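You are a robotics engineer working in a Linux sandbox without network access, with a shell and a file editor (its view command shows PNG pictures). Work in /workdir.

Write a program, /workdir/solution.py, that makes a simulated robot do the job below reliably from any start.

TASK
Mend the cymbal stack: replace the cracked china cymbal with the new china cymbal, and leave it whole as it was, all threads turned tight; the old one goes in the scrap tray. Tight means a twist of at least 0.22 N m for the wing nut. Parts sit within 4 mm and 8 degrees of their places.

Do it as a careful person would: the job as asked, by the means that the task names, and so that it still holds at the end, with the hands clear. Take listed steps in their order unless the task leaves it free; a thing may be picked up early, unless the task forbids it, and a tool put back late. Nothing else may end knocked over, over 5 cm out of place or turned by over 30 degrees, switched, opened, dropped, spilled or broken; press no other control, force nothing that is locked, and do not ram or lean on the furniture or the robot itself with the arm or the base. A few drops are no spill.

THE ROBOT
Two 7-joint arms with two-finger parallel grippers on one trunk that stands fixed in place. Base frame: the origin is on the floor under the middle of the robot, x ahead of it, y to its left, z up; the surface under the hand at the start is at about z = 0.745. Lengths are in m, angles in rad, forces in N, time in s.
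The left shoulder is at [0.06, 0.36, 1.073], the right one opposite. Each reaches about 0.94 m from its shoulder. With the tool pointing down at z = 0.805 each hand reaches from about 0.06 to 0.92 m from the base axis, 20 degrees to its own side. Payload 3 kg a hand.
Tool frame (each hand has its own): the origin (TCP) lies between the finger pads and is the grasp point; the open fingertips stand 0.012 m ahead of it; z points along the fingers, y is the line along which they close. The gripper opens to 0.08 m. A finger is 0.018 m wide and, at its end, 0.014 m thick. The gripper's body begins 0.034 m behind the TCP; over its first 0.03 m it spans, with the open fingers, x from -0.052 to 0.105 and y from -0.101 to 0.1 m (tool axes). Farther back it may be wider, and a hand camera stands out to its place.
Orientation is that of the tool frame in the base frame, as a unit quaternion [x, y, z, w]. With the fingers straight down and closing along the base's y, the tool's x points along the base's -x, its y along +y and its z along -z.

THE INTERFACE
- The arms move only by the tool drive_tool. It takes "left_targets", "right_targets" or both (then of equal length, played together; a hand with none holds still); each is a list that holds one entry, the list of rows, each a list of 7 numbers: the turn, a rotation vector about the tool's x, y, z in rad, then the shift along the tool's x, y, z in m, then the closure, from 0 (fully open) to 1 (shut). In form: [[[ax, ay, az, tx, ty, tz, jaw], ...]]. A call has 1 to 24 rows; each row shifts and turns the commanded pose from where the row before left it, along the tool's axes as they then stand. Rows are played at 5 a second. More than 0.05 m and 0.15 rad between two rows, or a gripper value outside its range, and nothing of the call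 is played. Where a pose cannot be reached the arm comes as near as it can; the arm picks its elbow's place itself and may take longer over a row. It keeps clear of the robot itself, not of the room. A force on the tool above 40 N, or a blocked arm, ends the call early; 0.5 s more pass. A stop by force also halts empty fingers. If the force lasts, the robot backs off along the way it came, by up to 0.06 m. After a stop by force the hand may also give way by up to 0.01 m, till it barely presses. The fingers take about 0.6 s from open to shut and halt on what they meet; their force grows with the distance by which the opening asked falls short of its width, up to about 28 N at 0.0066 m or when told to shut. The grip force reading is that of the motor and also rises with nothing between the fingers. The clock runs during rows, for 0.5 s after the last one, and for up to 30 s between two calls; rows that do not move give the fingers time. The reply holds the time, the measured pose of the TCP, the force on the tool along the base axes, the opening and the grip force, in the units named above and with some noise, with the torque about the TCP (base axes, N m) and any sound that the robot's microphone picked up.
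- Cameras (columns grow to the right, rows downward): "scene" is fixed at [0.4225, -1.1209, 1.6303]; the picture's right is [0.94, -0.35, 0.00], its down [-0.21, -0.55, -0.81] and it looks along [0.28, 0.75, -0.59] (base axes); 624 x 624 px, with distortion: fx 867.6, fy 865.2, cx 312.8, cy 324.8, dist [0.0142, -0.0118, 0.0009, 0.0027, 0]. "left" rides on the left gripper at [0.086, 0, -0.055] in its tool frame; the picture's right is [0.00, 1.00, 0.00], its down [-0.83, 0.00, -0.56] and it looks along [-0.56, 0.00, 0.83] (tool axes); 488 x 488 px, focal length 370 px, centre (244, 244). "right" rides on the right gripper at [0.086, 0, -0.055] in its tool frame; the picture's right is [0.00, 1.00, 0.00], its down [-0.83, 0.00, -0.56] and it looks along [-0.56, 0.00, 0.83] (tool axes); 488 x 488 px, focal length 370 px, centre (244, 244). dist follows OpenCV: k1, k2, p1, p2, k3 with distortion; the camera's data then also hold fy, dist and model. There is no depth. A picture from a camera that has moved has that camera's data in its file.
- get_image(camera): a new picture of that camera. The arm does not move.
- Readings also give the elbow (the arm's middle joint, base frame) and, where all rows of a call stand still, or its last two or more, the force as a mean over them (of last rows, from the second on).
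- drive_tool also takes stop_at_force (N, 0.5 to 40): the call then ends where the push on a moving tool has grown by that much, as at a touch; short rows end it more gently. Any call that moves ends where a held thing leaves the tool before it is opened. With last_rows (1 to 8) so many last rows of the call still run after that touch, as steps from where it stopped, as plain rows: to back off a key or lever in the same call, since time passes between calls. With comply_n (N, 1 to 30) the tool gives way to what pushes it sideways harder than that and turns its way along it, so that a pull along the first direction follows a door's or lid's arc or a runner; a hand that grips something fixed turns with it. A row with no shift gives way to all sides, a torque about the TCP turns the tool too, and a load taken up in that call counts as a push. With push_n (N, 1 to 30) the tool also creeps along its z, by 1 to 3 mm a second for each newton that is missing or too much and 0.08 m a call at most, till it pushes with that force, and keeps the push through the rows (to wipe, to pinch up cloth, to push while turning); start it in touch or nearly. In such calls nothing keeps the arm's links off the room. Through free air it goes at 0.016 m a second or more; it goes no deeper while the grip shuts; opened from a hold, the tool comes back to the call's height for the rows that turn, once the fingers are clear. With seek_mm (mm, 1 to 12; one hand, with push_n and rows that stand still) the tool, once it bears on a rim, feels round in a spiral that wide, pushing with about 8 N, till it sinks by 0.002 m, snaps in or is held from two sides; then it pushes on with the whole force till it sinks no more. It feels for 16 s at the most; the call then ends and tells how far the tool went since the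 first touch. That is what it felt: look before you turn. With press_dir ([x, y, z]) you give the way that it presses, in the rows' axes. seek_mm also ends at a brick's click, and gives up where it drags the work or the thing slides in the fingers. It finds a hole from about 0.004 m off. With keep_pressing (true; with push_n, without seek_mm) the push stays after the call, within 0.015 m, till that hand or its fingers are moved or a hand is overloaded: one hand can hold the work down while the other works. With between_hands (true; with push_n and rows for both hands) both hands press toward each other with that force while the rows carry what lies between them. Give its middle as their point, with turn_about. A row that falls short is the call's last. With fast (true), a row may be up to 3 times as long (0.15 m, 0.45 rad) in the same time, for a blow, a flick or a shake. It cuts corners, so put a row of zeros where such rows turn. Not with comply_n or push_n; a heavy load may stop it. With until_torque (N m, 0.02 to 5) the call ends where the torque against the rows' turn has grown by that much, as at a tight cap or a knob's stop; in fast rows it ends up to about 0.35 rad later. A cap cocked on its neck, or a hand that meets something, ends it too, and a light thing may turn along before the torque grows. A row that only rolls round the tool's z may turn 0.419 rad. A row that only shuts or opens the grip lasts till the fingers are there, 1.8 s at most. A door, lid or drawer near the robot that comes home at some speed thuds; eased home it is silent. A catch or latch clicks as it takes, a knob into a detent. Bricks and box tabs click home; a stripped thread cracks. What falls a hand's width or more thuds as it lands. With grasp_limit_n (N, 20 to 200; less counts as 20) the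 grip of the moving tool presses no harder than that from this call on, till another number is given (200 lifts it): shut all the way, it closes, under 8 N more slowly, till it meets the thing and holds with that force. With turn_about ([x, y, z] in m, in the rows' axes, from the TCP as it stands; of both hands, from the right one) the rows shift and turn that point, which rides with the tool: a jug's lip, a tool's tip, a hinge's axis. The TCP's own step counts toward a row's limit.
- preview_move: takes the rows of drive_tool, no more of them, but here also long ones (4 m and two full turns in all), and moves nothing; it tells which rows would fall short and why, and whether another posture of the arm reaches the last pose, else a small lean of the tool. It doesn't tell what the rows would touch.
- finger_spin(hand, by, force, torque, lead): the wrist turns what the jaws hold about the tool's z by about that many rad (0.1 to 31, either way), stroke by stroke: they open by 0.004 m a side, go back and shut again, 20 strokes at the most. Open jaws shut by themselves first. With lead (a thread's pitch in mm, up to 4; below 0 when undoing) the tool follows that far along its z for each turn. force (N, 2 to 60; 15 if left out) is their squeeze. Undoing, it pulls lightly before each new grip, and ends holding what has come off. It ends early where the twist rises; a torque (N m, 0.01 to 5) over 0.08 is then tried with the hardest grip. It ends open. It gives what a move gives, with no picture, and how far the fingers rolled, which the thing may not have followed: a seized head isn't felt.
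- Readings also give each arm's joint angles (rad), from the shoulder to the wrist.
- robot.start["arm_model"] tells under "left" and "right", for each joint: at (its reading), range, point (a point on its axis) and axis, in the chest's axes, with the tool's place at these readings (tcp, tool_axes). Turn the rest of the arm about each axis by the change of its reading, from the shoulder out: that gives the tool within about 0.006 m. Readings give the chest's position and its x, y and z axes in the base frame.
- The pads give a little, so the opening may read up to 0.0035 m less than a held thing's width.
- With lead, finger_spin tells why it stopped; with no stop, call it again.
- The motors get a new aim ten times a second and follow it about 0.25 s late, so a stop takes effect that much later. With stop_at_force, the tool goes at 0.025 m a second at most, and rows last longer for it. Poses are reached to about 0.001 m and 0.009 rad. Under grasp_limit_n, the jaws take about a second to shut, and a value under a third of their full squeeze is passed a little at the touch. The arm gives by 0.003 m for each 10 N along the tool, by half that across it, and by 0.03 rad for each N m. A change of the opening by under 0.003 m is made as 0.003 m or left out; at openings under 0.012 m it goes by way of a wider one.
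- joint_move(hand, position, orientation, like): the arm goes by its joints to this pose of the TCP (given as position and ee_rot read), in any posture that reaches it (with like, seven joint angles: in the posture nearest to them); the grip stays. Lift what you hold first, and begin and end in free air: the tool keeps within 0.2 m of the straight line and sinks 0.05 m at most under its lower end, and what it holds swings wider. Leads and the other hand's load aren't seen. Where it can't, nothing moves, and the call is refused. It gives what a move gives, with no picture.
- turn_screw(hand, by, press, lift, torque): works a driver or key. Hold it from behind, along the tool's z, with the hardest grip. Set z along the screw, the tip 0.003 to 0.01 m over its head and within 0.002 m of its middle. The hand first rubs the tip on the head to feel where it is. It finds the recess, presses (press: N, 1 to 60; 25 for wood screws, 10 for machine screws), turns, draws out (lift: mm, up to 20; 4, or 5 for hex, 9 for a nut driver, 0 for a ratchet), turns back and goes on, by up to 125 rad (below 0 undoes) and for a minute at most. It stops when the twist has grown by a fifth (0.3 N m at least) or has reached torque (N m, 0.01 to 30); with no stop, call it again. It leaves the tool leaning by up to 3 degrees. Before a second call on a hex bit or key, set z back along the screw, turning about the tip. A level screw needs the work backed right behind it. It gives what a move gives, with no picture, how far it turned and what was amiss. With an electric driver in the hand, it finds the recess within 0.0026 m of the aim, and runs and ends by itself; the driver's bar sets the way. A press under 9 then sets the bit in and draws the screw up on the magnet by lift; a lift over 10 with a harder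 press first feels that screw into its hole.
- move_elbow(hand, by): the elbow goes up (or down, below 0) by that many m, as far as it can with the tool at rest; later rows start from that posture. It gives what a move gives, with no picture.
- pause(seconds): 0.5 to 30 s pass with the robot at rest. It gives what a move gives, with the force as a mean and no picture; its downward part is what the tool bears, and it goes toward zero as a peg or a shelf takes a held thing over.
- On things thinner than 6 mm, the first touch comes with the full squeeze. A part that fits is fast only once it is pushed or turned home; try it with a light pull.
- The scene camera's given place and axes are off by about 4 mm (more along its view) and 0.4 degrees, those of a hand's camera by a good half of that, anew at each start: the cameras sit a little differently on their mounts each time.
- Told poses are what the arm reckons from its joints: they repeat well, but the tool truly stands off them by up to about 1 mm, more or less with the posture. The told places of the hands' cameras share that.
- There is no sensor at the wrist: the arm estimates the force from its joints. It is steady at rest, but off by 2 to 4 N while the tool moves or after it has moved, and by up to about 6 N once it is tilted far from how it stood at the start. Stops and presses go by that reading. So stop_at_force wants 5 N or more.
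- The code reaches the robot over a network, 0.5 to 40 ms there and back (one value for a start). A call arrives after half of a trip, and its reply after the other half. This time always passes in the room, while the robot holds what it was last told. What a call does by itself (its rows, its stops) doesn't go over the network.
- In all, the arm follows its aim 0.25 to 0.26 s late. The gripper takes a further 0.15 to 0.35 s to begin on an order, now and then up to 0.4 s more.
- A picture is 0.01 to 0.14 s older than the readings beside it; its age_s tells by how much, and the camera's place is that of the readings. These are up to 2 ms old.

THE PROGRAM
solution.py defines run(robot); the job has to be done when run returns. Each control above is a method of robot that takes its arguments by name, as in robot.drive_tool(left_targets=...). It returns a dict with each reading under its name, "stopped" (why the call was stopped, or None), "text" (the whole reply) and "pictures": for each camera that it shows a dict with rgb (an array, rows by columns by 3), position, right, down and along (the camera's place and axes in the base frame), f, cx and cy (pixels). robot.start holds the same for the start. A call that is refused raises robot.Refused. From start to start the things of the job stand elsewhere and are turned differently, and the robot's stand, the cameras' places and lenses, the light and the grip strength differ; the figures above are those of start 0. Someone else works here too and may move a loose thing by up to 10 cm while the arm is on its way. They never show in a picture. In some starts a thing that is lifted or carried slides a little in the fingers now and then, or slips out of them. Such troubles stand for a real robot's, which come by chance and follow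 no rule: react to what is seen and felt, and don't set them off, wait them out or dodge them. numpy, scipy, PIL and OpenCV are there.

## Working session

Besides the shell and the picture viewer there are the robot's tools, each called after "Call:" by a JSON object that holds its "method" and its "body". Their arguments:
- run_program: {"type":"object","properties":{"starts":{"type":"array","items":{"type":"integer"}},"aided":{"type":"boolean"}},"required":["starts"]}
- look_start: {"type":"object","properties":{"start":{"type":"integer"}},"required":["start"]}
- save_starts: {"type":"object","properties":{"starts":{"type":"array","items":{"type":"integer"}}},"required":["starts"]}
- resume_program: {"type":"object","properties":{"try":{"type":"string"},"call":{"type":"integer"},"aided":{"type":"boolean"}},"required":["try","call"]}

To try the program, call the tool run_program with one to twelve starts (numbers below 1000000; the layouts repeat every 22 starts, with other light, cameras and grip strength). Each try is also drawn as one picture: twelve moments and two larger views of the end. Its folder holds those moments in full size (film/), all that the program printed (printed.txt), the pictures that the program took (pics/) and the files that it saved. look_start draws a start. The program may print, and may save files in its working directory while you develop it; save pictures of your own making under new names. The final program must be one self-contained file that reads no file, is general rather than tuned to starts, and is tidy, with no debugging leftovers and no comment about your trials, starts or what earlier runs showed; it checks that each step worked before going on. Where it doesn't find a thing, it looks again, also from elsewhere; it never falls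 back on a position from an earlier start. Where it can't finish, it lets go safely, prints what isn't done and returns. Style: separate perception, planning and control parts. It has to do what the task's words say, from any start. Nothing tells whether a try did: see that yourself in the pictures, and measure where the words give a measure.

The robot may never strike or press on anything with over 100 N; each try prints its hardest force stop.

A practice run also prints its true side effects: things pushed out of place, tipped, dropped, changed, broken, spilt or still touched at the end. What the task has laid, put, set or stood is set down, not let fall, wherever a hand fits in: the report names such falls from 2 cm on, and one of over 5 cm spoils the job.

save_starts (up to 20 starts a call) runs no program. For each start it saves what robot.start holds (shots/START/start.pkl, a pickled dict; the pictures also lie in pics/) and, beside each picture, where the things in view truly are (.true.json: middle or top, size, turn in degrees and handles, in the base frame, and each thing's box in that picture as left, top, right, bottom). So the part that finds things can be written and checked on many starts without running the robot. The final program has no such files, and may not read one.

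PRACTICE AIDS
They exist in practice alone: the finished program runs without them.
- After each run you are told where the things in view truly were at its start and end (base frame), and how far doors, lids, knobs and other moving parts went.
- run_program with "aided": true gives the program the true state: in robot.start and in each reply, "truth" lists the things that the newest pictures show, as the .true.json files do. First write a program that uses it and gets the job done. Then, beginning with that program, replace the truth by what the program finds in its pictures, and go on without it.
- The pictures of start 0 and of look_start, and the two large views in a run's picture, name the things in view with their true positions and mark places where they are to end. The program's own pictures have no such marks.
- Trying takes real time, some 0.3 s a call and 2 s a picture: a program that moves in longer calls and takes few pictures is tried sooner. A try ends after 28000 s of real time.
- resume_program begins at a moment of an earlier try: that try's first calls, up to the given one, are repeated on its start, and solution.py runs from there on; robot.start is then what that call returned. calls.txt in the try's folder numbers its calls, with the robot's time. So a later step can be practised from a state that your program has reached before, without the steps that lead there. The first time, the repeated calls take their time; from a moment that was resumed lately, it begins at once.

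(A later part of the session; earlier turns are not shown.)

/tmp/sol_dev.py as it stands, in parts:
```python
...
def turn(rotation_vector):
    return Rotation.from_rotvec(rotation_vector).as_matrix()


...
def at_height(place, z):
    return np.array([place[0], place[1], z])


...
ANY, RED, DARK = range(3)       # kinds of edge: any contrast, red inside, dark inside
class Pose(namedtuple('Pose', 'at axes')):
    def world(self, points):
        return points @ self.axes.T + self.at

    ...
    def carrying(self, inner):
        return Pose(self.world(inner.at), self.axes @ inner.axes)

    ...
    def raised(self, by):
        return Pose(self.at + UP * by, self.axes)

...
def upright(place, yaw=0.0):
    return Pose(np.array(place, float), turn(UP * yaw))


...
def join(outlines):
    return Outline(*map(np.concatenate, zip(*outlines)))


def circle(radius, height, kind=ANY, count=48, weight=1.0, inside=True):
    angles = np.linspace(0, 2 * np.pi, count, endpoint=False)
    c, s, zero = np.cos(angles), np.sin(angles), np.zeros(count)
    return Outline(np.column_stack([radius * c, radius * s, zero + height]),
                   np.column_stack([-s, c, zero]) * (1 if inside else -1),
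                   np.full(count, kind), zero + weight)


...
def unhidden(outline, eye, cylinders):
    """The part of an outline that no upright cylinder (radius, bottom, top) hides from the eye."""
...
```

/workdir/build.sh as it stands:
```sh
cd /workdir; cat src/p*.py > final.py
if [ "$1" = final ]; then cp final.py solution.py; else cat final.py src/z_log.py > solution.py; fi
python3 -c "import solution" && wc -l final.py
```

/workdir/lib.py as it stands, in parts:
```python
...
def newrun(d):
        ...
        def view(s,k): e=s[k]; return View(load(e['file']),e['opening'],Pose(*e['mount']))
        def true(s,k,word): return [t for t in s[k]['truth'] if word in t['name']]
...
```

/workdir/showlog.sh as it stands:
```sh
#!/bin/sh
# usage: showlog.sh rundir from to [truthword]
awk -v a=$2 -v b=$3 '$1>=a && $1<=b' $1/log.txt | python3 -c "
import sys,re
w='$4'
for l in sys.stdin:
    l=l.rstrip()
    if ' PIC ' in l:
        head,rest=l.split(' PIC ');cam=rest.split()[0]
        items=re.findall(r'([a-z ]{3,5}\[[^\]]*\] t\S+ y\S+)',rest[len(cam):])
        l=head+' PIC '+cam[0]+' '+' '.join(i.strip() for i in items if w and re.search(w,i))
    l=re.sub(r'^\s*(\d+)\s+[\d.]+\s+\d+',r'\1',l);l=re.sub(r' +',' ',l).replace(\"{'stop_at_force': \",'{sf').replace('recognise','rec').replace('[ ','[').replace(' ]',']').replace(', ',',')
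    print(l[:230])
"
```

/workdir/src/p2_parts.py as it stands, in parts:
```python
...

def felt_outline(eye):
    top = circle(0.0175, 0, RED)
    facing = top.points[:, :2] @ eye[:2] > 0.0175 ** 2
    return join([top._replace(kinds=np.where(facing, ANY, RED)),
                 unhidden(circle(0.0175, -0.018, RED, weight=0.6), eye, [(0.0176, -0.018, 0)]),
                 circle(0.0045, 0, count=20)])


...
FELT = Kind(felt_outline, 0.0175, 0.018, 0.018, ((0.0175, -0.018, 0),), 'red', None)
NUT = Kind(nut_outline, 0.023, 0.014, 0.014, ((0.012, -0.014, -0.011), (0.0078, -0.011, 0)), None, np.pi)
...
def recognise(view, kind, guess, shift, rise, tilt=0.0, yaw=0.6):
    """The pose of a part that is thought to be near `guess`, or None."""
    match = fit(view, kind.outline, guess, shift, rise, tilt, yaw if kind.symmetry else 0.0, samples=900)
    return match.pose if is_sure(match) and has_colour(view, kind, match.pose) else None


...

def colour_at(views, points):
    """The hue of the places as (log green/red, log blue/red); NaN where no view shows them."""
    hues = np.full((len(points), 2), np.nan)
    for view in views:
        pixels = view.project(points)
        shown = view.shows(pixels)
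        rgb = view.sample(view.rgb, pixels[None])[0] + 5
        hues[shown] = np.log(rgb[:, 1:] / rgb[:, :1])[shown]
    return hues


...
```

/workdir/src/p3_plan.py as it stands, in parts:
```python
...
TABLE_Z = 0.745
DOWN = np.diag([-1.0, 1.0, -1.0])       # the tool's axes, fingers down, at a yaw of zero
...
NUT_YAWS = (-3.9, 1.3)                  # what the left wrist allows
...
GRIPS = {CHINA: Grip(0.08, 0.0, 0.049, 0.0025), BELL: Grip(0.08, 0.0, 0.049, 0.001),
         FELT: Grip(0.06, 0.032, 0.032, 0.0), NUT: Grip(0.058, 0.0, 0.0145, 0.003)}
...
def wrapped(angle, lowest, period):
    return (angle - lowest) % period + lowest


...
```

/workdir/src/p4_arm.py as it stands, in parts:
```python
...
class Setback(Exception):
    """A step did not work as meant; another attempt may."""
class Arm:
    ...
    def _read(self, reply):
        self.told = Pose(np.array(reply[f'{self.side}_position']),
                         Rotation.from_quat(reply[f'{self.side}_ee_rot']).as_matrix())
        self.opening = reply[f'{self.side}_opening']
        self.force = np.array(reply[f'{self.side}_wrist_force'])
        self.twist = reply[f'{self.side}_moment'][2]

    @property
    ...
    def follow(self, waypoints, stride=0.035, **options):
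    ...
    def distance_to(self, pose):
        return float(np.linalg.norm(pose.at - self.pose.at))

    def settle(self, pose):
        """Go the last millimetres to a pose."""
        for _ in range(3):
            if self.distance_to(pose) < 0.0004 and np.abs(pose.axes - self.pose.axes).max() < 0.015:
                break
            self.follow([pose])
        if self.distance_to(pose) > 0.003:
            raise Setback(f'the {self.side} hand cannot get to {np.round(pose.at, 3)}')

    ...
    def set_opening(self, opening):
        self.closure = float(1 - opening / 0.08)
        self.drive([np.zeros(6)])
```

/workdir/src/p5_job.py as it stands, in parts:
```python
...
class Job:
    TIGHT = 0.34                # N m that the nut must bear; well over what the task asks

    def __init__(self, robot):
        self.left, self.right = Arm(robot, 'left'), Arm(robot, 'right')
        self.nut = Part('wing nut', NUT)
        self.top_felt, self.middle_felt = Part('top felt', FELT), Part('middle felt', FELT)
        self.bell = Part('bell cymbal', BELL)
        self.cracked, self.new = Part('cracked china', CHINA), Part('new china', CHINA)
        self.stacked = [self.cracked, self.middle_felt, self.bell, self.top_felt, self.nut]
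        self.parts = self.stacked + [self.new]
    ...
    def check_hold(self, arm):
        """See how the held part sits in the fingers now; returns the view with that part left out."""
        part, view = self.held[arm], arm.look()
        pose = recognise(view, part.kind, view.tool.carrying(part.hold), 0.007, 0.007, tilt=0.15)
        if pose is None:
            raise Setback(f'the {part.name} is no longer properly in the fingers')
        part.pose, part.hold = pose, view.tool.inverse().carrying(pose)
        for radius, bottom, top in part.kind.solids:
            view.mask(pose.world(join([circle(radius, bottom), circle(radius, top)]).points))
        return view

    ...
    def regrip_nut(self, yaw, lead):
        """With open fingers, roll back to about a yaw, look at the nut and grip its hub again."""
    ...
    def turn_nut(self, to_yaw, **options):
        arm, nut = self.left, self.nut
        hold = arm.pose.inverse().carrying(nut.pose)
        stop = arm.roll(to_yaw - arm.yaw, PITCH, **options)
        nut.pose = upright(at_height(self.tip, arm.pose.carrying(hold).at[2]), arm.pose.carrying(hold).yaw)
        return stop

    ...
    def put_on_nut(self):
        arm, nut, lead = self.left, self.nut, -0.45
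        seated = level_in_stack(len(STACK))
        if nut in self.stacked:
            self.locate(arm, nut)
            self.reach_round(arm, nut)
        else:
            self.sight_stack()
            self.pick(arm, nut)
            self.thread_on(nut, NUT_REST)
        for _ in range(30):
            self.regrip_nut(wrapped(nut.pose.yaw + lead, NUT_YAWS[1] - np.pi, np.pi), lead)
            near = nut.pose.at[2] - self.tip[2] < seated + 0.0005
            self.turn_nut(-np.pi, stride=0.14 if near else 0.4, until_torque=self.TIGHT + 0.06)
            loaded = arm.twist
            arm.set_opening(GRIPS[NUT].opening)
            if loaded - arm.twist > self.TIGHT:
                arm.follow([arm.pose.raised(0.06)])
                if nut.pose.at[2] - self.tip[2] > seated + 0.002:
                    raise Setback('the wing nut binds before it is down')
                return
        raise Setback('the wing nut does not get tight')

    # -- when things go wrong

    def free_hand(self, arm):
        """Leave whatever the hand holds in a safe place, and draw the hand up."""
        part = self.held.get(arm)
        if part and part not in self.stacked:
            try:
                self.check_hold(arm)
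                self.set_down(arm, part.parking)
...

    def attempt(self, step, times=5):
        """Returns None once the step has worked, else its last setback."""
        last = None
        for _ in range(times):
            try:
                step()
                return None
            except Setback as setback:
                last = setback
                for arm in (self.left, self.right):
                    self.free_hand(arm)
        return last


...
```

```bash
cd /workdir && python3 - <<'EOF'
import re
def sub(f,a,b,n=1):
    s=open(f).read();assert s.count(a)>=1,(f,a);open(f,'w').write(s.replace(a,b) if n==0 else s.replace(a,b,n))
P2,P3,P4,P5=['src/'+n for n in ('p2_parts.py','p3_plan.py','p4_arm.py','p5_job.py')]
sub(P2,'''def felt_outline(eye):
    top = circle(0.0175, 0, RED)
    facing = top.points[:, :2] @ eye[:2] > 0.0175 ** 2
    return join([top._replace(kinds=np.where(facing, ANY, RED)),
                 unhidden(circle(0.0175, -0.018, RED, weight=0.6), eye, [(0.0176, -0.018, 0)]),
                 circle(0.0045, 0, count=20)])
''','''def felt_outline(eye, squash=1.0):
    """Between the fingers a felt is narrower, along its y, by the factor `squash`."""
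    scale = np.array([1, squash, 1])
    top, eye = circle(0.0177, 0, RED), eye / scale
    facing = top.points[:, :2] @ eye[:2] > 0.0177 ** 2
    outline = join([top._replace(kinds=np.where(facing, ANY, RED)),
                    unhidden(circle(0.0177, -0.018, weight=0.6), eye, [(0.0178, -0.018, 0)]),
                    circle(0.0045, 0, count=20)])
    return outline._replace(points=outline.points * scale, tangents=outline.tangents * scale)
''')
sub(P2,'''def colour_at(''','''def recognise_held(view, kind, hold, opening):
    """The pose of the part in the fingers, last known as `hold` in the tool's frame, or None."""
    guess = view.tool.carrying(hold)
    if kind is FELT:
        kind = kind._replace(outline=partial(felt_outline, squash=(opening - 0.0004) / 0.0354))
        across = guess.axes.T @ view.tool.axes[:, 1]
        guess = guess.carrying(upright([0, 0, 0], np.arctan2(-across[0], across[1])))
    return (recognise(view, kind, guess, 0.005, 0.005, tilt=0.12)
            or recognise(view, kind, guess, 0.012, 0.012, tilt=0.4))


def colour_at(''')
sub(P4,'''        self.force = np.array(reply[f'{self.side}_wrist_force'])
        self.twist = reply[f'{self.side}_moment'][2]
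''','''        self.gripping = reply[f'{self.side}_grasp_force'] > 1 and self.opening > 0.002
''')
sub(P4,'''        for _ in range(3):
            if self.distance_to(pose) < 0.0004 and np.abs(pose.axes - self.pose.axes).max() < 0.015:
                break
            self.follow([pose])
''','''        if self.distance_to(pose) > 0.002 or np.abs(pose.axes - self.pose.axes).max() > 0.015:
            self.follow([pose])
        for _ in range(3):
            if self.distance_to(pose) > 0.0006:
                self.follow([Pose(0.7 * pose.at + 0.3 * self.pose.at, self.pose.axes)])
''')
sub(P5,'''        pose = recognise(view, part.kind, view.tool.carrying(part.hold), 0.007, 0.007, tilt=0.15)
        if pose is None:
            raise Setback(f'the {part.name} is no longer properly in the fingers')
''','''        if not arm.gripping:
            part.pose = upright(at_height(arm.pose.at, TABLE_Z + part.kind.height))
            del self.held[arm]
            raise Setback(f'the {part.name} has slipped out of the fingers')
        pose = recognise_held(view, part.kind, part.hold, arm.opening)
        if pose is None:
            raise Setback(f'the {part.name} sits badly in the fingers')
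''')
sub(P5,'''    TIGHT = 0.34                # N m that the nut must bear; well over what the task asks
''','''    TIGHT = 0.4                 # N m that the nut must bear; well over what the task asks
''')
s=open(P5).read()
a=s.index("        for _ in range(30):\n            self.regrip_nut(wrapped");b=s.index("    # -- when things go wrong")
s=s[:a]+'''        was_stopped = False
        for _ in range(24):
            self.regrip_nut(wrapped(nut.pose.yaw + lead, NUT_YAWS[1] - np.pi, np.pi), lead)
            left_to_go, first_yaw = nut.pose.at[2] - self.tip[2] - seated, arm.yaw
            stop = self.turn_nut(-np.pi, stride=0.14 if left_to_go < 0.002 else 0.4, until_torque=self.TIGHT)
            arm.set_opening(GRIPS[NUT].opening)
            stopped = stop is not None and 'torque' in stop
            if stopped and was_stopped and first_yaw - arm.yaw < 0.6:
                arm.follow([arm.pose.raised(0.06)])
                if left_to_go > 0.002:
                    raise Setback('the wing nut binds before it is down')
                return
            was_stopped = stopped
        raise Setback('the wing nut does not get tight')

'''+s[b:]
open(P5,'w').write(s)
sub(P5,"def attempt(self, step, times=5):","def attempt(self, step, times=3):")
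EOF
sh build.sh && python3 - <<'EOF'
import os;os.chdir('/workdir')
from lib import *
for d,ks in (('runs/015_start0',(142,144,180,182,294,296,299,303,309,355,365)),('runs/015_start2',(144,156,193,306,324,326,373,383))):
    r=newrun(d)
    for k in ks:
        v=r.view(k);t=min(r.true(k,'felt'),key=lambda t:np.linalg.norm(np.array(t['centre'])-v.tool.at))
        hold=Pose(np.array([.003,0,.003]),turn([0,-.61,0])@DOWN if 0 else (turn([0,.61,0])@np.diag([-1.,1,-1])))
        for sgn in (1,-1):
            hold=Pose(np.array([.003,0,.003]),turn([0,sgn*.61,0])@np.diag([-1.,1,-1]))
            if v.tool.carrying(hold).tilt<.4:break
        p=recognise_held(v,FELT,hold,r[k]['opening'])
        print(d[-1],k,t['tilt'],p and ((p.world(np.array([0,0,-.009]))-t['centre'])*1000,round(np.degrees(p.tilt),1)))
EOF
```

```text
1114 final.py
0 142 1 (array([-0.34, -0.28,  1.11]), np.float64(0.9))
0 144 8 (array([0.  , 0.32, 1.59]), np.float64(8.2))
0 180 0 (array([ 0.33, -0.76,  1.79]), np.float64(0.6))
0 182 9 (array([-1.24, -0.97, -0.29]), np.float64(9.5))
0 294 0 (array([-1.25, -0.86, -0.56]), np.float64(0.5))
0 296 9 (array([-0.48, -1.19, -0.04]), np.float64(9.5))
0 299 9 (array([-0.41, -1.87,  0.06]), np.float64(10.2))
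0 303 5 (array([-0.69, -1.55, -0.93]), np.float64(5.2))
0 309 3 (array([-1.47, -1.85, -0.7 ]), np.float64(3.4))
0 355 0 (array([-0.83, -1.61, -0.08]), np.float64(0.0))
0 365 10 (array([-0.7, -1. , -0.3]), np.float64(10.1))
2 144 0 (array([ 1.35, -0.08,  1.11]), np.float64(0.7))
2 156 1 (array([ 1.32, -0.84,  0.48]), np.float64(0.5))
2 193 0 (array([ 1.77, -0.79,  1.04]), np.float64(0.6))
2 306 0 (array([1.72, 0.06, 0.48]), np.float64(0.7))
2 324 2 (array([ 2.24, -0.  ,  1.63]), np.float64(5.0))
2 326 2 (array([2.02, 0.1 , 0.58]), np.float64(1.3))
2 373 0 (array([ 1.4 , -0.11,  0.13]), np.float64(0.6))
2 383 2 (array([ 2.2 , -0.48,  3.66]), np.float64(9.2))
```

Call:
{"method": "run_program", "body": {"starts": [15,16,17,18,19,20,21,22,23,24,25,26], "aided": true}}

```text
start 15: the program ran to its end; ended at 692 s after 489 calls; force stops 0; side effects: none; picture: runs/018_start15/film.png
truly, at the start (base frame, m): cymbal felt middle [0.785, 0.095, 0.845], turned -90.0 degrees; new china cymbal middle [0.81, -0.15, 0.796], turned -90.0 degrees; small bell cymbal middle [0.785, 0.095, 0.823], turned -90.0 degrees; wing nut middle [0.785, 0.095, 0.865], turned -90.0 degrees; cracked china cymbal middle [0.785, 0.095, 0.801], turned -90.0 degrees; scrap top [0.865, -0.377, 0.758], turned -90.0 degrees; table cymbal stand middle [0.785, 0.095, 0.81], turned -90.0 degrees; cymbal kit board middle [0.85, -0.15, 0.783], turned -90.0 degrees
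truly, at the end (base frame, m): cymbal felt middle [0.784, 0.094, 0.844], turned -81.0 degrees; new china cymbal middle [0.784, 0.093, 0.8], turned -61.0 degrees; small bell cymbal middle [0.783, 0.094, 0.822], turned -90.0 degrees; wing nut middle [0.784, 0.094, 0.864], turned -74.0 degrees; cracked china cymbal middle [0.865, -0.377, 0.773], turned -136.0 degrees; scrap top [0.865, -0.377, 0.758], turned -90.0 degrees; scrap tray middle [0.865, -0.377, 0.766], turned -90.0 degrees; table cymbal stand middle [0.784, 0.094, 0.81], turned -90.0 degrees; cymbal kit board middle [0.85, -0.15, 0.783], turned -90.0 degrees; yellow band t-shirt middle [0.962, 0.358, 0.78], its own corners (two of the hem, then the upper outer ends) [[1.004, 0.384, 0.746], [0.964, 0.347, 0.746], [0.849, 0.385, 0.746], [0.932, 0.394, 0.746]], the middle of its top edge [0.93, 0.379, 0.803], 16% lying open
The stack is mended and the cracked china lies in the scrap tray.
calls 489 sim 692.4 real 1006 []

start 16: the program ran to its end; ended at 716 s after 517 calls; force stops 0; side effects: none; picture: runs/018_start16/film.png
truly, at the start (base frame, m): cymbal felt middle [0.785, 0.095, 0.845], turned -90.0 degrees; new china cymbal middle [0.81, -0.15, 0.796], turned -90.0 degrees; small bell cymbal middle [0.785, 0.095, 0.823], turned -90.0 degrees; wing nut middle [0.785, 0.095, 0.865], turned -90.0 degrees; cracked china cymbal middle [0.785, 0.095, 0.801], turned -90.0 degrees; scrap top [0.865, -0.377, 0.758], turned -90.0 degrees; cymbal kit board middle [0.85, -0.15, 0.783], turned -90.0 degrees; scrap tray middle [0.865, -0.377, 0.766], turned -90.0 degrees; table cymbal stand middle [0.785, 0.095, 0.81], turned -90.0 degrees
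truly, at the end (base frame, m): cymbal felt middle [0.785, 0.095, 0.844], turned -86.0 degrees; new china cymbal middle [0.784, 0.095, 0.8], turned -67.0 degrees; small bell cymbal middle [0.784, 0.095, 0.822], turned -97.0 degrees; wing nut middle [0.785, 0.095, 0.864], turned -34.0 degrees; cracked china cymbal middle [0.864, -0.376, 0.773], turned -137.0 degrees; scrap top [0.865, -0.377, 0.758], turned -90.0 degrees; scrap tray middle [0.865, -0.377, 0.766], turned -90.0 degrees; table cymbal stand middle [0.785, 0.095, 0.81], turned -97.0 degrees; cymbal kit board middle [0.85, -0.15, 0.783], turned -90.0 degrees; yellow band t-shirt middle [0.962, 0.358, 0.78], its own corners (two of the hem, then the upper outer ends) [[1.004, 0.385, 0.746], [0.964, 0.348, 0.746], [0.849, 0.385, 0.746], [0.932, 0.394, 0.746]], the middle of its top edge [0.93, 0.379, 0.803], 16% lying open
The stack is mended and the cracked china lies in the scrap tray.
calls 517 sim 716.2 real 1033 ['126:the top felt has slipped out of the fingers', '286:the grip on the middle felt is not as wide as it should be', '315:the middle felt does not sit in its place']

start 17: the program ran to its end; ended at 656 s after 474 calls; force stops 0; side effects: none; picture: runs/018_start17/film.png
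truly, at the start (base frame, m): cymbal felt middle [0.785, 0.095, 0.845], turned -90.0 degrees; new china cymbal middle [0.81, -0.15, 0.796], turned -90.0 degrees; small bell cymbal middle [0.785, 0.095, 0.823], turned -90.0 degrees; wing nut middle [0.785, 0.095, 0.865], turned -90.0 degrees; cracked china cymbal middle [0.785, 0.095, 0.801], turned -90.0 degrees; scrap top [0.865, -0.377, 0.758], turned -90.0 degrees; cymbal kit board middle [0.85, -0.15, 0.783], turned -90.0 degrees; table cymbal stand middle [0.785, 0.095, 0.81], turned -90.0 degrees; scrap tray middle [0.865, -0.377, 0.766], turned -90.0 degrees
truly, at the end (base frame, m): cymbal felt middle [0.784, 0.094, 0.844], turned -88.0 degrees; new china cymbal middle [0.784, 0.094, 0.799], turned -61.0 degrees; small bell cymbal middle [0.784, 0.095, 0.822], turned -90.0 degrees; wing nut middle [0.785, 0.094, 0.864], turned -93.0 degrees; cracked china cymbal middle [0.866, -0.378, 0.773], turned -136.0 degrees; scrap top [0.865, -0.377, 0.758], turned -90.0 degrees; scrap tray middle [0.865, -0.377, 0.766], turned -90.0 degrees; table cymbal stand middle [0.785, 0.094, 0.81], turned -90.0 degrees; cymbal kit board middle [0.85, -0.15, 0.783], turned -90.0 degrees; yellow band t-shirt middle [0.962, 0.358, 0.78], its own corners (two of the hem, then the upper outer ends) [[1.004, 0.384, 0.746], [0.964, 0.347, 0.746], [0.849, 0.385, 0.746], [0.932, 0.394, 0.746]], the middle of its top edge [0.93, 0.379, 0.803], 16% lying open
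The stack is mended and the cracked china lies in the scrap tray.
calls 474 sim 655.7 real 937 []

start 18: the program ran to its end; ended at 765 s after 542 calls; force stops 0; side effects: none; picture: runs/018_start18/film.png
truly, at the start (base frame, m): cymbal felt middle [0.785, 0.095, 0.845], turned -90.0 degrees; new china cymbal middle [0.81, -0.15, 0.796], turned -90.0 degrees; small bell cymbal middle [0.785, 0.095, 0.823], turned -90.0 degrees; wing nut middle [0.785, 0.095, 0.865], turned -90.0 degrees; cracked china cymbal middle [0.785, 0.095, 0.801], turned -90.0 degrees; scrap top [0.865, -0.377, 0.758], turned -90.0 degrees; table cymbal stand middle [0.785, 0.095, 0.81], turned -90.0 degrees
truly, at the end (base frame, m): cymbal felt middle [0.784, 0.095, 0.844], turned -91.0 degrees; new china cymbal middle [0.784, 0.096, 0.8], turned -61.0 degrees; small bell cymbal middle [0.785, 0.096, 0.822], turned -91.0 degrees; wing nut middle [0.785, 0.095, 0.864], turned -61.0 degrees; cracked china cymbal middle [0.868, -0.378, 0.773], turned -137.0 degrees; scrap top [0.865, -0.377, 0.758], turned -90.0 degrees; scrap tray middle [0.865, -0.377, 0.766], turned -90.0 degrees; table cymbal stand middle [0.785, 0.095, 0.81], turned -91.0 degrees; cymbal kit board middle [0.85, -0.15, 0.783], turned -90.0 degrees; yellow band t-shirt middle [0.962, 0.358, 0.78], its own corners (two of the hem, then the upper outer ends) [[1.004, 0.385, 0.746], [0.964, 0.348, 0.746], [0.849, 0.385, 0.746], [0.932, 0.394, 0.746]], the middle of its top edge [0.93, 0.379, 0.803], 16% lying open
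The stack is mended and the cracked china lies in the scrap tray.
calls 542 sim 764.8 real 1061 ['213:the cracked china is not inside the tray', '234:something is in the way under the cracked china', '319:the middle felt is not between the fingers']

start 19: the program ran to its end; ended at 649 s after 461 calls; force stops 0; side effects: none; picture: runs/018_start19/film.png
truly, at the start (base frame, m): cymbal felt middle [0.785, 0.095, 0.845], turned -90.0 degrees; new china cymbal middle [0.81, -0.15, 0.796], turned -90.0 degrees; small bell cymbal middle [0.785, 0.095, 0.823], turned -90.0 degrees; wing nut middle [0.785, 0.095, 0.865], turned -90.0 degrees; cracked china cymbal middle [0.785, 0.095, 0.801], turned -90.0 degrees; scrap top [0.865, -0.377, 0.758], turned -90.0 degrees; table cymbal stand middle [0.785, 0.095, 0.81], turned -90.0 degrees; cymbal kit board middle [0.85, -0.15, 0.783], turned -90.0 degrees
truly, at the end (base frame, m): cymbal felt middle [0.785, 0.094, 0.844], turned -88.0 degrees; new china cymbal middle [0.785, 0.095, 0.8], turned -61.0 degrees; small bell cymbal middle [0.784, 0.094, 0.822], turned -90.0 degrees; wing nut middle [0.785, 0.094, 0.864], turned -42.0 degrees; cracked china cymbal middle [0.865, -0.377, 0.773], turned -136.0 degrees; scrap top [0.865, -0.377, 0.758], turned -90.0 degrees; scrap tray middle [0.865, -0.377, 0.766], turned -90.0 degrees; table cymbal stand middle [0.785, 0.094, 0.81], turned -90.0 degrees; cymbal kit board middle [0.85, -0.15, 0.783], turned -90.0 degrees; yellow band t-shirt middle [0.962, 0.358, 0.78], its own corners (two of the hem, then the upper outer ends) [[1.004, 0.385, 0.746], [0.964, 0.348, 0.746], [0.849, 0.385, 0.746], [0.932, 0.394, 0.746]], the middle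 of its top edge [0.93, 0.379, 0.803], 16% lying open
The stack is mended and the cracked china lies in the scrap tray.
calls 461 sim 648.9 real 938 []

start 20: the program ran to its end; ended at 691 s after 490 calls; force stops 0; side effects: none; picture: runs/018_start20/film.png
truly, at the start (base frame, m): cymbal felt middle [0.785, 0.195, 0.845], turned -90.0 degrees; new china cymbal middle [0.81, -0.05, 0.796], turned -90.0 degrees; small bell cymbal middle [0.785, 0.195, 0.823], turned -90.0 degrees; wing nut middle [0.785, 0.195, 0.865], turned -90.0 degrees; cracked china cymbal middle [0.785, 0.195, 0.801], turned -90.0 degrees; scrap top [0.865, -0.277, 0.758], turned -90.0 degrees; table cymbal stand middle [0.785, 0.195, 0.81], turned -90.0 degrees; cymbal kit board middle [0.85, -0.05, 0.783], turned -90.0 degrees
truly, at the end (base frame, m): cymbal felt middle [0.784, 0.194, 0.844], turned -99.0 degrees; new china cymbal middle [0.783, 0.194, 0.8], turned -69.0 degrees; small bell cymbal middle [0.783, 0.195, 0.822], turned -99.0 degrees; wing nut middle [0.785, 0.194, 0.864], turned -66.0 degrees; cracked china cymbal middle [0.867, -0.276, 0.773], turned -137.0 degrees; scrap top [0.865, -0.278, 0.758], turned -90.0 degrees; table cymbal stand middle [0.785, 0.194, 0.81], turned -98.0 degrees; scrap tray middle [0.865, -0.278, 0.766], turned -90.0 degrees; yellow band t-shirt middle [0.962, 0.458, 0.78], its own corners (two of the hem, then the upper outer ends) [[1.004, 0.484, 0.746], [0.965, 0.447, 0.746], [0.849, 0.485, 0.746], [0.932, 0.494, 0.746]], the middle of its top edge [0.93, 0.479, 0.803], 16% lying open
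The stack is mended and the cracked china lies in the scrap tray.
calls 490 sim 690.6 real 1016 ['267:the middle felt is not between the fingers']

start 21: the program ran to its end; ended at 659 s after 470 calls; force stops 0; side effects: none; picture: runs/018_start21/film.png
truly, at the start (base frame, m): cymbal felt middle [0.785, 0.145, 0.845], turned -90.0 degrees; new china cymbal middle [0.81, -0.1, 0.796], turned -90.0 degrees; small bell cymbal middle [0.785, 0.145, 0.823], turned -90.0 degrees; wing nut middle [0.785, 0.145, 0.865], turned -90.0 degrees; cracked china cymbal middle [0.785, 0.145, 0.801], turned -90.0 degrees; scrap top [0.865, -0.327, 0.758], turned -90.0 degrees; table cymbal stand middle [0.785, 0.145, 0.81], turned -90.0 degrees
truly, at the end (base frame, m): cymbal felt middle [0.785, 0.145, 0.844], turned -89.0 degrees; new china cymbal middle [0.784, 0.145, 0.8], turned -62.0 degrees; small bell cymbal middle [0.785, 0.145, 0.822], turned -91.0 degrees; wing nut middle [0.786, 0.144, 0.864], turned -99.0 degrees; cracked china cymbal middle [0.864, -0.328, 0.773], turned -137.0 degrees; scrap top [0.865, -0.327, 0.758], turned -90.0 degrees; scrap tray middle [0.865, -0.327, 0.766], turned -90.0 degrees; table cymbal stand middle [0.785, 0.144, 0.81], turned -90.0 degrees; yellow band t-shirt middle [0.962, 0.408, 0.78], its own corners (two of the hem, then the upper outer ends) [[1.004, 0.434, 0.746], [0.964, 0.397, 0.746], [0.849, 0.435, 0.746], [0.932, 0.444, 0.746]], the middle of its top edge [0.93, 0.429, 0.803], 16% lying open
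The stack is mended and the cracked china lies in the scrap tray.
calls 470 sim 658.6 real 952 ['130:the top felt has slipped out of the fingers']

start 22: the program ran to its end; ended at 682 s after 492 calls; force stops 1, the hardest at 40 N; side effects: none; picture: runs/018_start22/film.png
truly, at the start (base frame, m): cymbal felt middle [0.785, 0.095, 0.845], turned -90.0 degrees; new china cymbal middle [0.81, -0.15, 0.796], turned -90.0 degrees; small bell cymbal middle [0.785, 0.095, 0.823], turned -90.0 degrees; wing nut middle [0.785, 0.095, 0.865], turned -90.0 degrees; cracked china cymbal middle [0.785, 0.095, 0.801], turned -90.0 degrees; scrap top [0.865, -0.377, 0.758], turned -90.0 degrees; table cymbal stand middle [0.785, 0.095, 0.81], turned -90.0 degrees; cymbal kit board middle [0.85, -0.15, 0.783], turned -90.0 degrees
truly, at the end (base frame, m): cymbal felt middle [0.785, 0.095, 0.844], turned -94.0 degrees; new china cymbal middle [0.784, 0.094, 0.8], turned -61.0 degrees; small bell cymbal middle [0.783, 0.094, 0.822], turned -90.0 degrees; wing nut middle [0.784, 0.095, 0.864], turned -37.0 degrees; cracked china cymbal middle [0.866, -0.378, 0.773], turned -136.0 degrees; scrap top [0.865, -0.377, 0.758], turned -90.0 degrees; scrap tray middle [0.865, -0.377, 0.766], turned -90.0 degrees; table cymbal stand middle [0.784, 0.095, 0.81], turned -90.0 degrees; cymbal kit board middle [0.85, -0.15, 0.783], turned -90.0 degrees; yellow band t-shirt middle [0.962, 0.358, 0.78], its own corners (two of the hem, then the upper outer ends) [[1.004, 0.384, 0.746], [0.964, 0.347, 0.746], [0.849, 0.385, 0.746], [0.932, 0.394, 0.746]], the middle of its top edge [0.93, 0.379, 0.803], 16% lying open
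The stack is mended and the cracked china lies in the scrap tray.
calls 492 sim 681.9 real 975 []

start 23: the program ran to its end; ended at 393 s after 277 calls; force stops 0; side effects: none; picture: runs/018_start23/film.png
truly, at the start (base frame, m): cymbal felt middle [0.785, 0.095, 0.845], turned -90.0 degrees; new china cymbal middle [0.81, -0.15, 0.796], turned -90.0 degrees; small bell cymbal middle [0.785, 0.095, 0.823], turned -90.0 degrees; wing nut middle [0.785, 0.095, 0.865], turned -90.0 degrees; cracked china cymbal middle [0.785, 0.095, 0.801], turned -90.0 degrees; scrap top [0.865, -0.377, 0.758], turned -90.0 degrees; cymbal kit board middle [0.85, -0.15, 0.783], turned -90.0 degrees; scrap tray middle [0.865, -0.377, 0.766], turned -90.0 degrees; table cymbal stand middle [0.785, 0.095, 0.81], turned -90.0 degrees
truly, at the end (base frame, m): cymbal felt middle [0.785, 0.094, 0.805], turned -90.0 degrees; cymbal felt middle [0.635, 0.374, 0.754], turned -68.0 degrees; cymbal felt middle [0.756, 0.399, 0.754], turned -66.0 degrees; new china cymbal middle [0.81, -0.15, 0.796], turned -90.0 degrees; small bell cymbal middle [0.636, 0.225, 0.758], turned -83.0 degrees; wing nut middle [0.755, 0.304, 0.756], turned 0.0 degrees; cracked china cymbal middle [0.84, -0.377, 0.784], turned -136.0 degrees; scrap top [0.865, -0.377, 0.758], turned -90.0 degrees; scrap tray middle [0.865, -0.377, 0.766], turned -90.0 degrees; table cymbal stand middle [0.785, 0.094, 0.81], turned -90.0 degrees; cymbal kit board middle [0.85, -0.15, 0.783], turned -90.0 degrees; yellow band t-shirt middle [0.962, 0.358, 0.78], its own corners (two of the hem, then the upper outer ends) [[1.004, 0.384, 0.746], [0.964, 0.347, 0.746], [0.849, 0.385, 0.746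], [0.932, 0.394, 0.746]], the middle of its top edge [0.93, 0.379, 0.803], 16% lying open
Gave up putting the cracked china in the scrap tray: the cracked china was not found. Not done: putting the cracked china in the scrap tray, fetching the new china, clearing the right hand, putting on the new china, putting on the middle felt, putting on the bell cymbal, putting on the top felt, tightening the wing nut
calls 277 sim 393.2 real 528 ['224:the cracked china is not inside the tray', '247:the cracked china did not stay where it was set down', '274:the cracked china was not found']

start 24: the program ran to its end; ended at 388 s after 278 calls; force stops 0; side effects: none; picture: runs/018_start24/film.png
truly, at the start (base frame, m): cymbal felt middle [0.835, 0.195, 0.845], turned -90.0 degrees; new china cymbal middle [0.86, -0.05, 0.796], turned -90.0 degrees; small bell cymbal middle [0.835, 0.195, 0.823], turned -90.0 degrees; wing nut middle [0.835, 0.195, 0.865], turned -90.0 degrees; cracked china cymbal middle [0.835, 0.195, 0.801], turned -90.0 degrees; scrap top [0.915, -0.277, 0.758], turned -90.0 degrees
truly, at the end (base frame, m): cymbal felt middle [0.835, 0.195, 0.805], turned -90.0 degrees; new china cymbal middle [0.86, -0.05, 0.796], turned -90.0 degrees; small bell cymbal middle [0.685, 0.324, 0.758], turned -82.0 degrees; wing nut middle [0.805, 0.404, 0.756], turned 0.0 degrees; cracked china cymbal middle [0.915, -0.278, 0.773], turned -133.0 degrees; scrap top [0.915, -0.277, 0.758], turned -90.0 degrees; table cymbal stand middle [0.835, 0.195, 0.81], turned -90.0 degrees; scrap tray middle [0.915, -0.277, 0.766], turned -90.0 degrees
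Gave up putting the cracked china in the scrap tray: the cracked china is not inside the tray. Not done: putting the cracked china in the scrap tray, fetching the new china, clearing the right hand, putting on the new china, putting on the middle felt, putting on the bell cymbal, putting on the top felt, tightening the wing nut
calls 278 sim 388.2 real 527 ['222:the cracked china is not inside the tray', '242:something is in the way under the cracked china', '276:the cracked china is not inside the tray']

start 25: the program ran to its end; ended at 389 s after 278 calls; force stops 0; side effects: none; picture: runs/018_start25/film.png
truly, at the start (base frame, m): cymbal felt middle [0.785, 0.145, 0.845], turned -90.0 degrees; new china cymbal middle [0.81, -0.1, 0.796], turned -90.0 degrees; small bell cymbal middle [0.785, 0.145, 0.823], turned -90.0 degrees; wing nut middle [0.785, 0.145, 0.865], turned -90.0 degrees; cracked china cymbal middle [0.785, 0.145, 0.801], turned -90.0 degrees; scrap top [0.865, -0.327, 0.758], turned -90.0 degrees
truly, at the end (base frame, m): cymbal felt middle [0.785, 0.144, 0.805], turned -90.0 degrees; cymbal felt middle [0.635, 0.425, 0.754], turned -67.0 degrees; cymbal felt middle [0.755, 0.45, 0.754], turned -66.0 degrees; new china cymbal middle [0.81, -0.1, 0.796], turned -90.0 degrees; small bell cymbal middle [0.635, 0.274, 0.758], turned -81.0 degrees; wing nut middle [0.755, 0.355, 0.756], turned -1.0 degrees; cracked china cymbal middle [0.866, -0.326, 0.773], turned -137.0 degrees; scrap top [0.865, -0.327, 0.758], turned -90.0 degrees; scrap tray middle [0.865, -0.327, 0.766], turned -90.0 degrees; table cymbal stand middle [0.785, 0.145, 0.81], turned -90.0 degrees; yellow band t-shirt middle [0.962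, 0.408, 0.78], its own corners (two of the hem, then the upper outer ends) [[1.004, 0.434, 0.746], [0.964, 0.397, 0.746], [0.849, 0.435, 0.746], [0.932, 0.444, 0.746]], the middle of its top edge [0.93, 0.429, 0.803], 16% lying open
Gave up putting the cracked china in the scrap tray: the cracked china is not inside the tray. Not done: putting the cracked china in the scrap tray, fetching the new china, clearing the right hand, putting on the new china, putting on the middle felt, putting on the bell cymbal, putting on the top felt, tightening the wing nut
calls 278 sim 389.4 real 523 ['222:the cracked china is not inside the tray', '241:something is in the way under the cracked china', '276:the cracked china is not inside the tray']

start 26: the program ran to its end; ended at 786 s after 566 calls; force stops 0; side effects: none; picture: runs/018_start26/film.png
truly, at the start (base frame, m): cymbal felt middle [0.785, 0.095, 0.845], turned -90.0 degrees; new china cymbal middle [0.81, -0.15, 0.796], turned -90.0 degrees; small bell cymbal middle [0.785, 0.095, 0.823], turned -90.0 degrees; wing nut middle [0.785, 0.095, 0.865], turned -90.0 degrees; cracked china cymbal middle [0.785, 0.095, 0.801], turned -90.0 degrees; scrap top [0.865, -0.377, 0.758], turned -90.0 degrees; table cymbal stand middle [0.785, 0.095, 0.81], turned -90.0 degrees; cymbal kit board middle [0.85, -0.15, 0.783], turned -90.0 degrees; scrap tray middle [0.865, -0.377, 0.766], turned -90.0 degrees
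truly, at the end (base frame, m): cymbal felt middle [0.785, 0.095, 0.844], turned -89.0 degrees; new china cymbal middle [0.784, 0.096, 0.8], turned -61.0 degrees; small bell cymbal middle [0.785, 0.094, 0.822], turned -90.0 degrees; wing nut middle [0.785, 0.095, 0.864], turned -31.0 degrees; cracked china cymbal middle [0.864, -0.377, 0.773], turned -136.0 degrees; scrap top [0.865, -0.377, 0.758], turned -90.0 degrees; scrap tray middle [0.865, -0.377, 0.766], turned -90.0 degrees; table cymbal stand middle [0.785, 0.095, 0.81], turned -90.0 degrees; cymbal kit board middle [0.85, -0.15, 0.783], turned -90.0 degrees; yellow band t-shirt middle [0.962, 0.358, 0.78], its own corners (two of the hem, then the upper outer ends) [[1.004, 0.384, 0.746], [0.964, 0.347, 0.746], [0.849, 0.385, 0.746], [0.932, 0.394, 0.746]], the middle of its top edge [0.93, 0.379, 0.803], 16% lying open
The stack is mended and the cracked china lies in the scrap tray.
calls 566 sim 786.3 real 1076 ['135:the top felt has slipped out of the fingers', '233:the cracked china is not inside the tray', '253:something is in the way under the cracked china', '437:the grip on the wing nut is not as wide as it should be']
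```

```bash
cd /workdir && for s in 15 18 23 24 25 26; do echo == $s; grep -h "search 0.1125" runs/018_start$s/log.txt | cut -c1-120; done; ./showlog.sh runs/018_start23 208 277 crack | grep -v " r [0-9]" | cut -c1-150
```

```text
== 15
  12   22.3   21       search 0.1125 (array([ 864.7, -373.7,  776.9]), 0, 0, 0.81)
 200  291.0  433       search 0.1125 (array([ 864.9, -376.8,  777.4]), 90, 0, 0.76)
 220  318.9  460       search 0.1125 (array([ 865. , -377.1,  777.6]), 90, 0, 0.78)
== 18
  12   21.8   21       search 0.1125 (array([ 866.4, -373.5,  774.2]), 0, 0, 0.8)
 193  271.1  402       search 0.1125 (array([ 866.8, -376.8,  777.5]), 0, 0, 0.78)
 213  298.6  428       search 0.1125 (array([ 841.8, -378.1,  772.7]), 0, 0, 0.65)
 215  301.0  432       search 0.1125 (array([ 840.3, -378.1,  772.8]), 0, 0, 0.64)
 246  344.2  479       search 0.1125 (array([ 868.8, -377.9,  773.1]), 90, 0, 0.79)
 267  374.2  510       search 0.1125 (array([ 867. , -376.5,  777.3]), 90, 0, 0.79)
== 23
  12   22.3   19       search 0.1125 (array([ 863.6, -373. ,  776.2]), 0, 0, 0.77)
 202  284.8  426       search 0.1125 (array([ 864.6, -376. ,  777.5]), 90, 0, 0.74)
 224  314.7  453       search 0.1125 (array([ 840.5, -376. ,  776.8]), 0, 0, 0.62)
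 226  317.1  456       search 0.1125 (array([ 838.9, -375.9,  777.1]), 0, 0, 0.62)
 250  346.8  487       search 0.1125 (array([ 867.1, -377.6,  772. ]), 90, 0, 0.66)
== 24
  12   21.8   21       search 0.1125 (array([ 913.7, -278.8,  779.1]), 90, 0, 0.76)
 200  280.9  422       search 0.1125 (array([ 914.7, -279.2,  778.3]), 0, 0, 0.79)
 222  310.6  450       search 0.1125 (array([ 889.4, -278.3,  773.3]), 0, 0, 0.61)
 224  313.0  453       search 0.1125 (array([ 888.1, -278.1,  774. ]), 0, 0, 0.61)
 254  352.9  495       search 0.1125 (array([ 914.9, -279.4,  778.1]), 90, 0, 0.78)
 276  383.0  524       search 0.1125 (array([ 889. , -278.2,  773.6]), 0, 0, 0.62)
== 25
  12   21.8   20       search 0.1125 (array([ 865.3, -324.8,  775.4]), 0, 0, 0.74)
 200  280.4  415       search 0.1125 (array([ 866.2, -325.3,  778.9]), 0, 0, 0.74)
 222  309.8  442       search 0.1125 (array([ 840.1, -323.3,  774. ]), 0, 0, 0.59)
 224  312.2  445       search 0.1125 (array([ 839.4, -323.7,  774.4]), 0, 0, 0.6)
 254  355.1  494       search 0.1125 (array([ 866. , -325.6,  778.8]), 0, 0, 0.74)
 276  384.7  520       search 0.1125 (array([ 840.6, -323.8,  774. ]), 0, 0, 0.61)
== 26
  12   21.9   21       search 0.1125 (array([ 863.6, -372.9,  776.4]), 0, 0, 0.85)
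 213  296.4  419       search 0.1125 (array([ 864.3, -376. ,  776.9]), 90, 0, 0.78)
 233  324.0  445       search 0.1125 (array([ 838.4, -374.2,  772.2]), 0, 0, 0.62)
 235  326.3  448       search 0.1125 (array([ 837.2, -374.5,  772.3]), 0, 0, 0.63)
 265  368.0  494       search 0.1125 (array([ 864.3, -375.6,  777. ]), 90, 0, 0.78)
 285  396.0  520       search 0.1125 (array([ 864.7, -372.6,  767.7]), 90, 0, 0.62)
208 PIC r crack[620,-45,760] t0 y-105.0
208 fit rec [620.2 -44.4 774.2] d [0.7 0. -0.2] tilt 0.0 yaw -15 score 0.64 seen 0.62
212 >> lift cracked china
214 PIC r crack[621,-45,800] t0 y-105.0
214 fit rec [620.7 -44.4 814.9] d [0.2 0.3 0.3] tilt 0.0 yaw -15 score 0.65 seen 0.57
214 >> set_down
216 PIC r crack[864,-376,816] t0 y-136.0
216 fit rec [863.9 -376. 829.7] d [-0. -0. -0.3] tilt 0.0 yaw -46 score 0.58 seen 0.57
218 PIC r crack[865,-376,783] t0 y-136.0
218 fit rec [865. -375.6 797.2] d [-0.1 0. -0.1] tilt 0.0 yaw -46 score 0.64 seen 0.57
221 PIC r crack[865,-377,773] t0 y-136.0
221 fit rec [864.6 -376.2 786.9] d [-0.2 0.2 -1.6] tilt 0.0 yaw -46 score 0.66 seen 0.62
224 PIC r crack[865,-377,773] t0 y-136.0
224 search 0.1125 (array([840.5,-376. ,776.8]),0,0,0.62)
224 !! SETBACK the cracked china is not inside the tray
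224 >> free_hand
224 >> free_hand
224 >> scrap
226 PIC r crack[865,-377,773] t0 y-136.0
226 search 0.1125 (array([838.9,-375.9,777.1]),0,0,0.62)
226 >> locate cracked china
228 PIC r crack[865,-377,773] t0 y-136.0
228 fit rec [864.4 -376.4 787.2] d [-0.3 -0.2 0.3] tilt 0.0 yaw -46 score 0.62 seen 0.92
228 >> reach_round cracked china
232 PIC r crack[865,-377,773] t0 y-136.0
232 fit rec [864.5 -376.4 787.] d [0.1 0. -0.2] tilt 0.0 yaw -46 score 0.67 seen 0.61
236 >> lift cracked china
238 PIC r crack[865,-377,801] t0 y-136.0
238 fit rec [865.1 -377.1 815.5] d [-0.1 -0.1 0.] tilt 0.0 yaw -46 score 0.61 seen 0.56
238 >> set_down
240 PIC r crack[839,-376,815] t1 y-136.0
240 fit rec [838.6 -375.3 829.2] d [-0. 0.1 0.1] tilt 0.0 yaw -46 score 0.62 seen 0.55
242 PIC r crack[839,-377,784] t7 y-136.0
242 fit rec [840.9 -376. 797.7] d [1.5 -0. -0.3] tilt 7.1 yaw -46 score 0.63 seen 0.56
246 PIC r crack[840,-377,784] t7 y-136.0
246 fit rec [842.2 -376.1 799.6] d [1.9 -0.1 2.1] tilt 0.0 yaw -46 score 0.36 seen 0.62
247 !! SETBACK the cracked china did not stay where it was set down
247 >> free_hand
247 >> free_hand
248 >> scrap
250 PIC r crack[840,-377,784] t7 y-136.0
250 search 0.1125 (array([867.1,-377.6,772.]),90,0,0.66)
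250 >> locate cracked china
252 PIC r crack[840,-377,784] t7 y-136.0
252 fit rec [840.6 -375.5 794.4] d [0.3 0.5 -3.1] tilt 0.6 yaw -46 score 0.37 seen 0.93
254 PIC r crack[840,-377,784] t7 y-136.0
254 search 0.09 (array([835. ,-375.7,796.5]),0,0,0.5)
256 PIC r crack[840,-377,784] t7 y-136.0
256 fit rec [832.8 -375.8 799.3] d [-2.3 -0.1 2.8] tilt 0.0 yaw 0 score 0.43 seen 0.87
258 PIC r crack[840,-377,784] t7 y-136.0
258 search 0.09 None
260 PIC r crack[840,-377,784] t7 y-136.0
260 search 0.09 (array([839.6,-374.8,800.4]),0,0,0.46)
262 PIC r crack[840,-377,784] t7 y-136.0
262 fit rec [841.1 -375.9 796.5] d [1.4 -1. -3.8] tilt 0.0 yaw 0 score 0.39 seen 0.94
264 PIC r crack[840,-377,784] t7 y-136.0
264 search 0.09 None
266 PIC r crack[840,-377,784] t7 y-136.0
266 search 0.09 (array([463. ,-466. ,867.2]),0,0,0.46)
268 PIC r crack[840,-377,784] t7 y-136.0
268 fit rec [463. -470.2 870.5] d [-0. -4.2 3.3] tilt 0.0 yaw 0 score 0.35 seen 0.93
270 PIC r crack[840,-377,784] t7 y-136.0
270 search 0.09 None
272 PIC r crack[840,-377,784] t7 y-136.0
272 search 0.09 (array([433.4,-86.8,773.9]),0,0,0.46)
274 PIC r crack[840,-377,784] t7 y-136.0
274 fit rec [437.6 -82.6 766.1] d [4.2 4.2 -7.9] tilt 0.0 yaw 0 score 0.41 seen 0.98
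274 !! SETBACK the cracked china was not found
274 >> free_hand
274 >> free_hand
276 l 2 [600.5 381. 1000.1] y-3.11 F [-0.7,-2.5,-1.8] Mz 0.24 w 0.08 0.0
```

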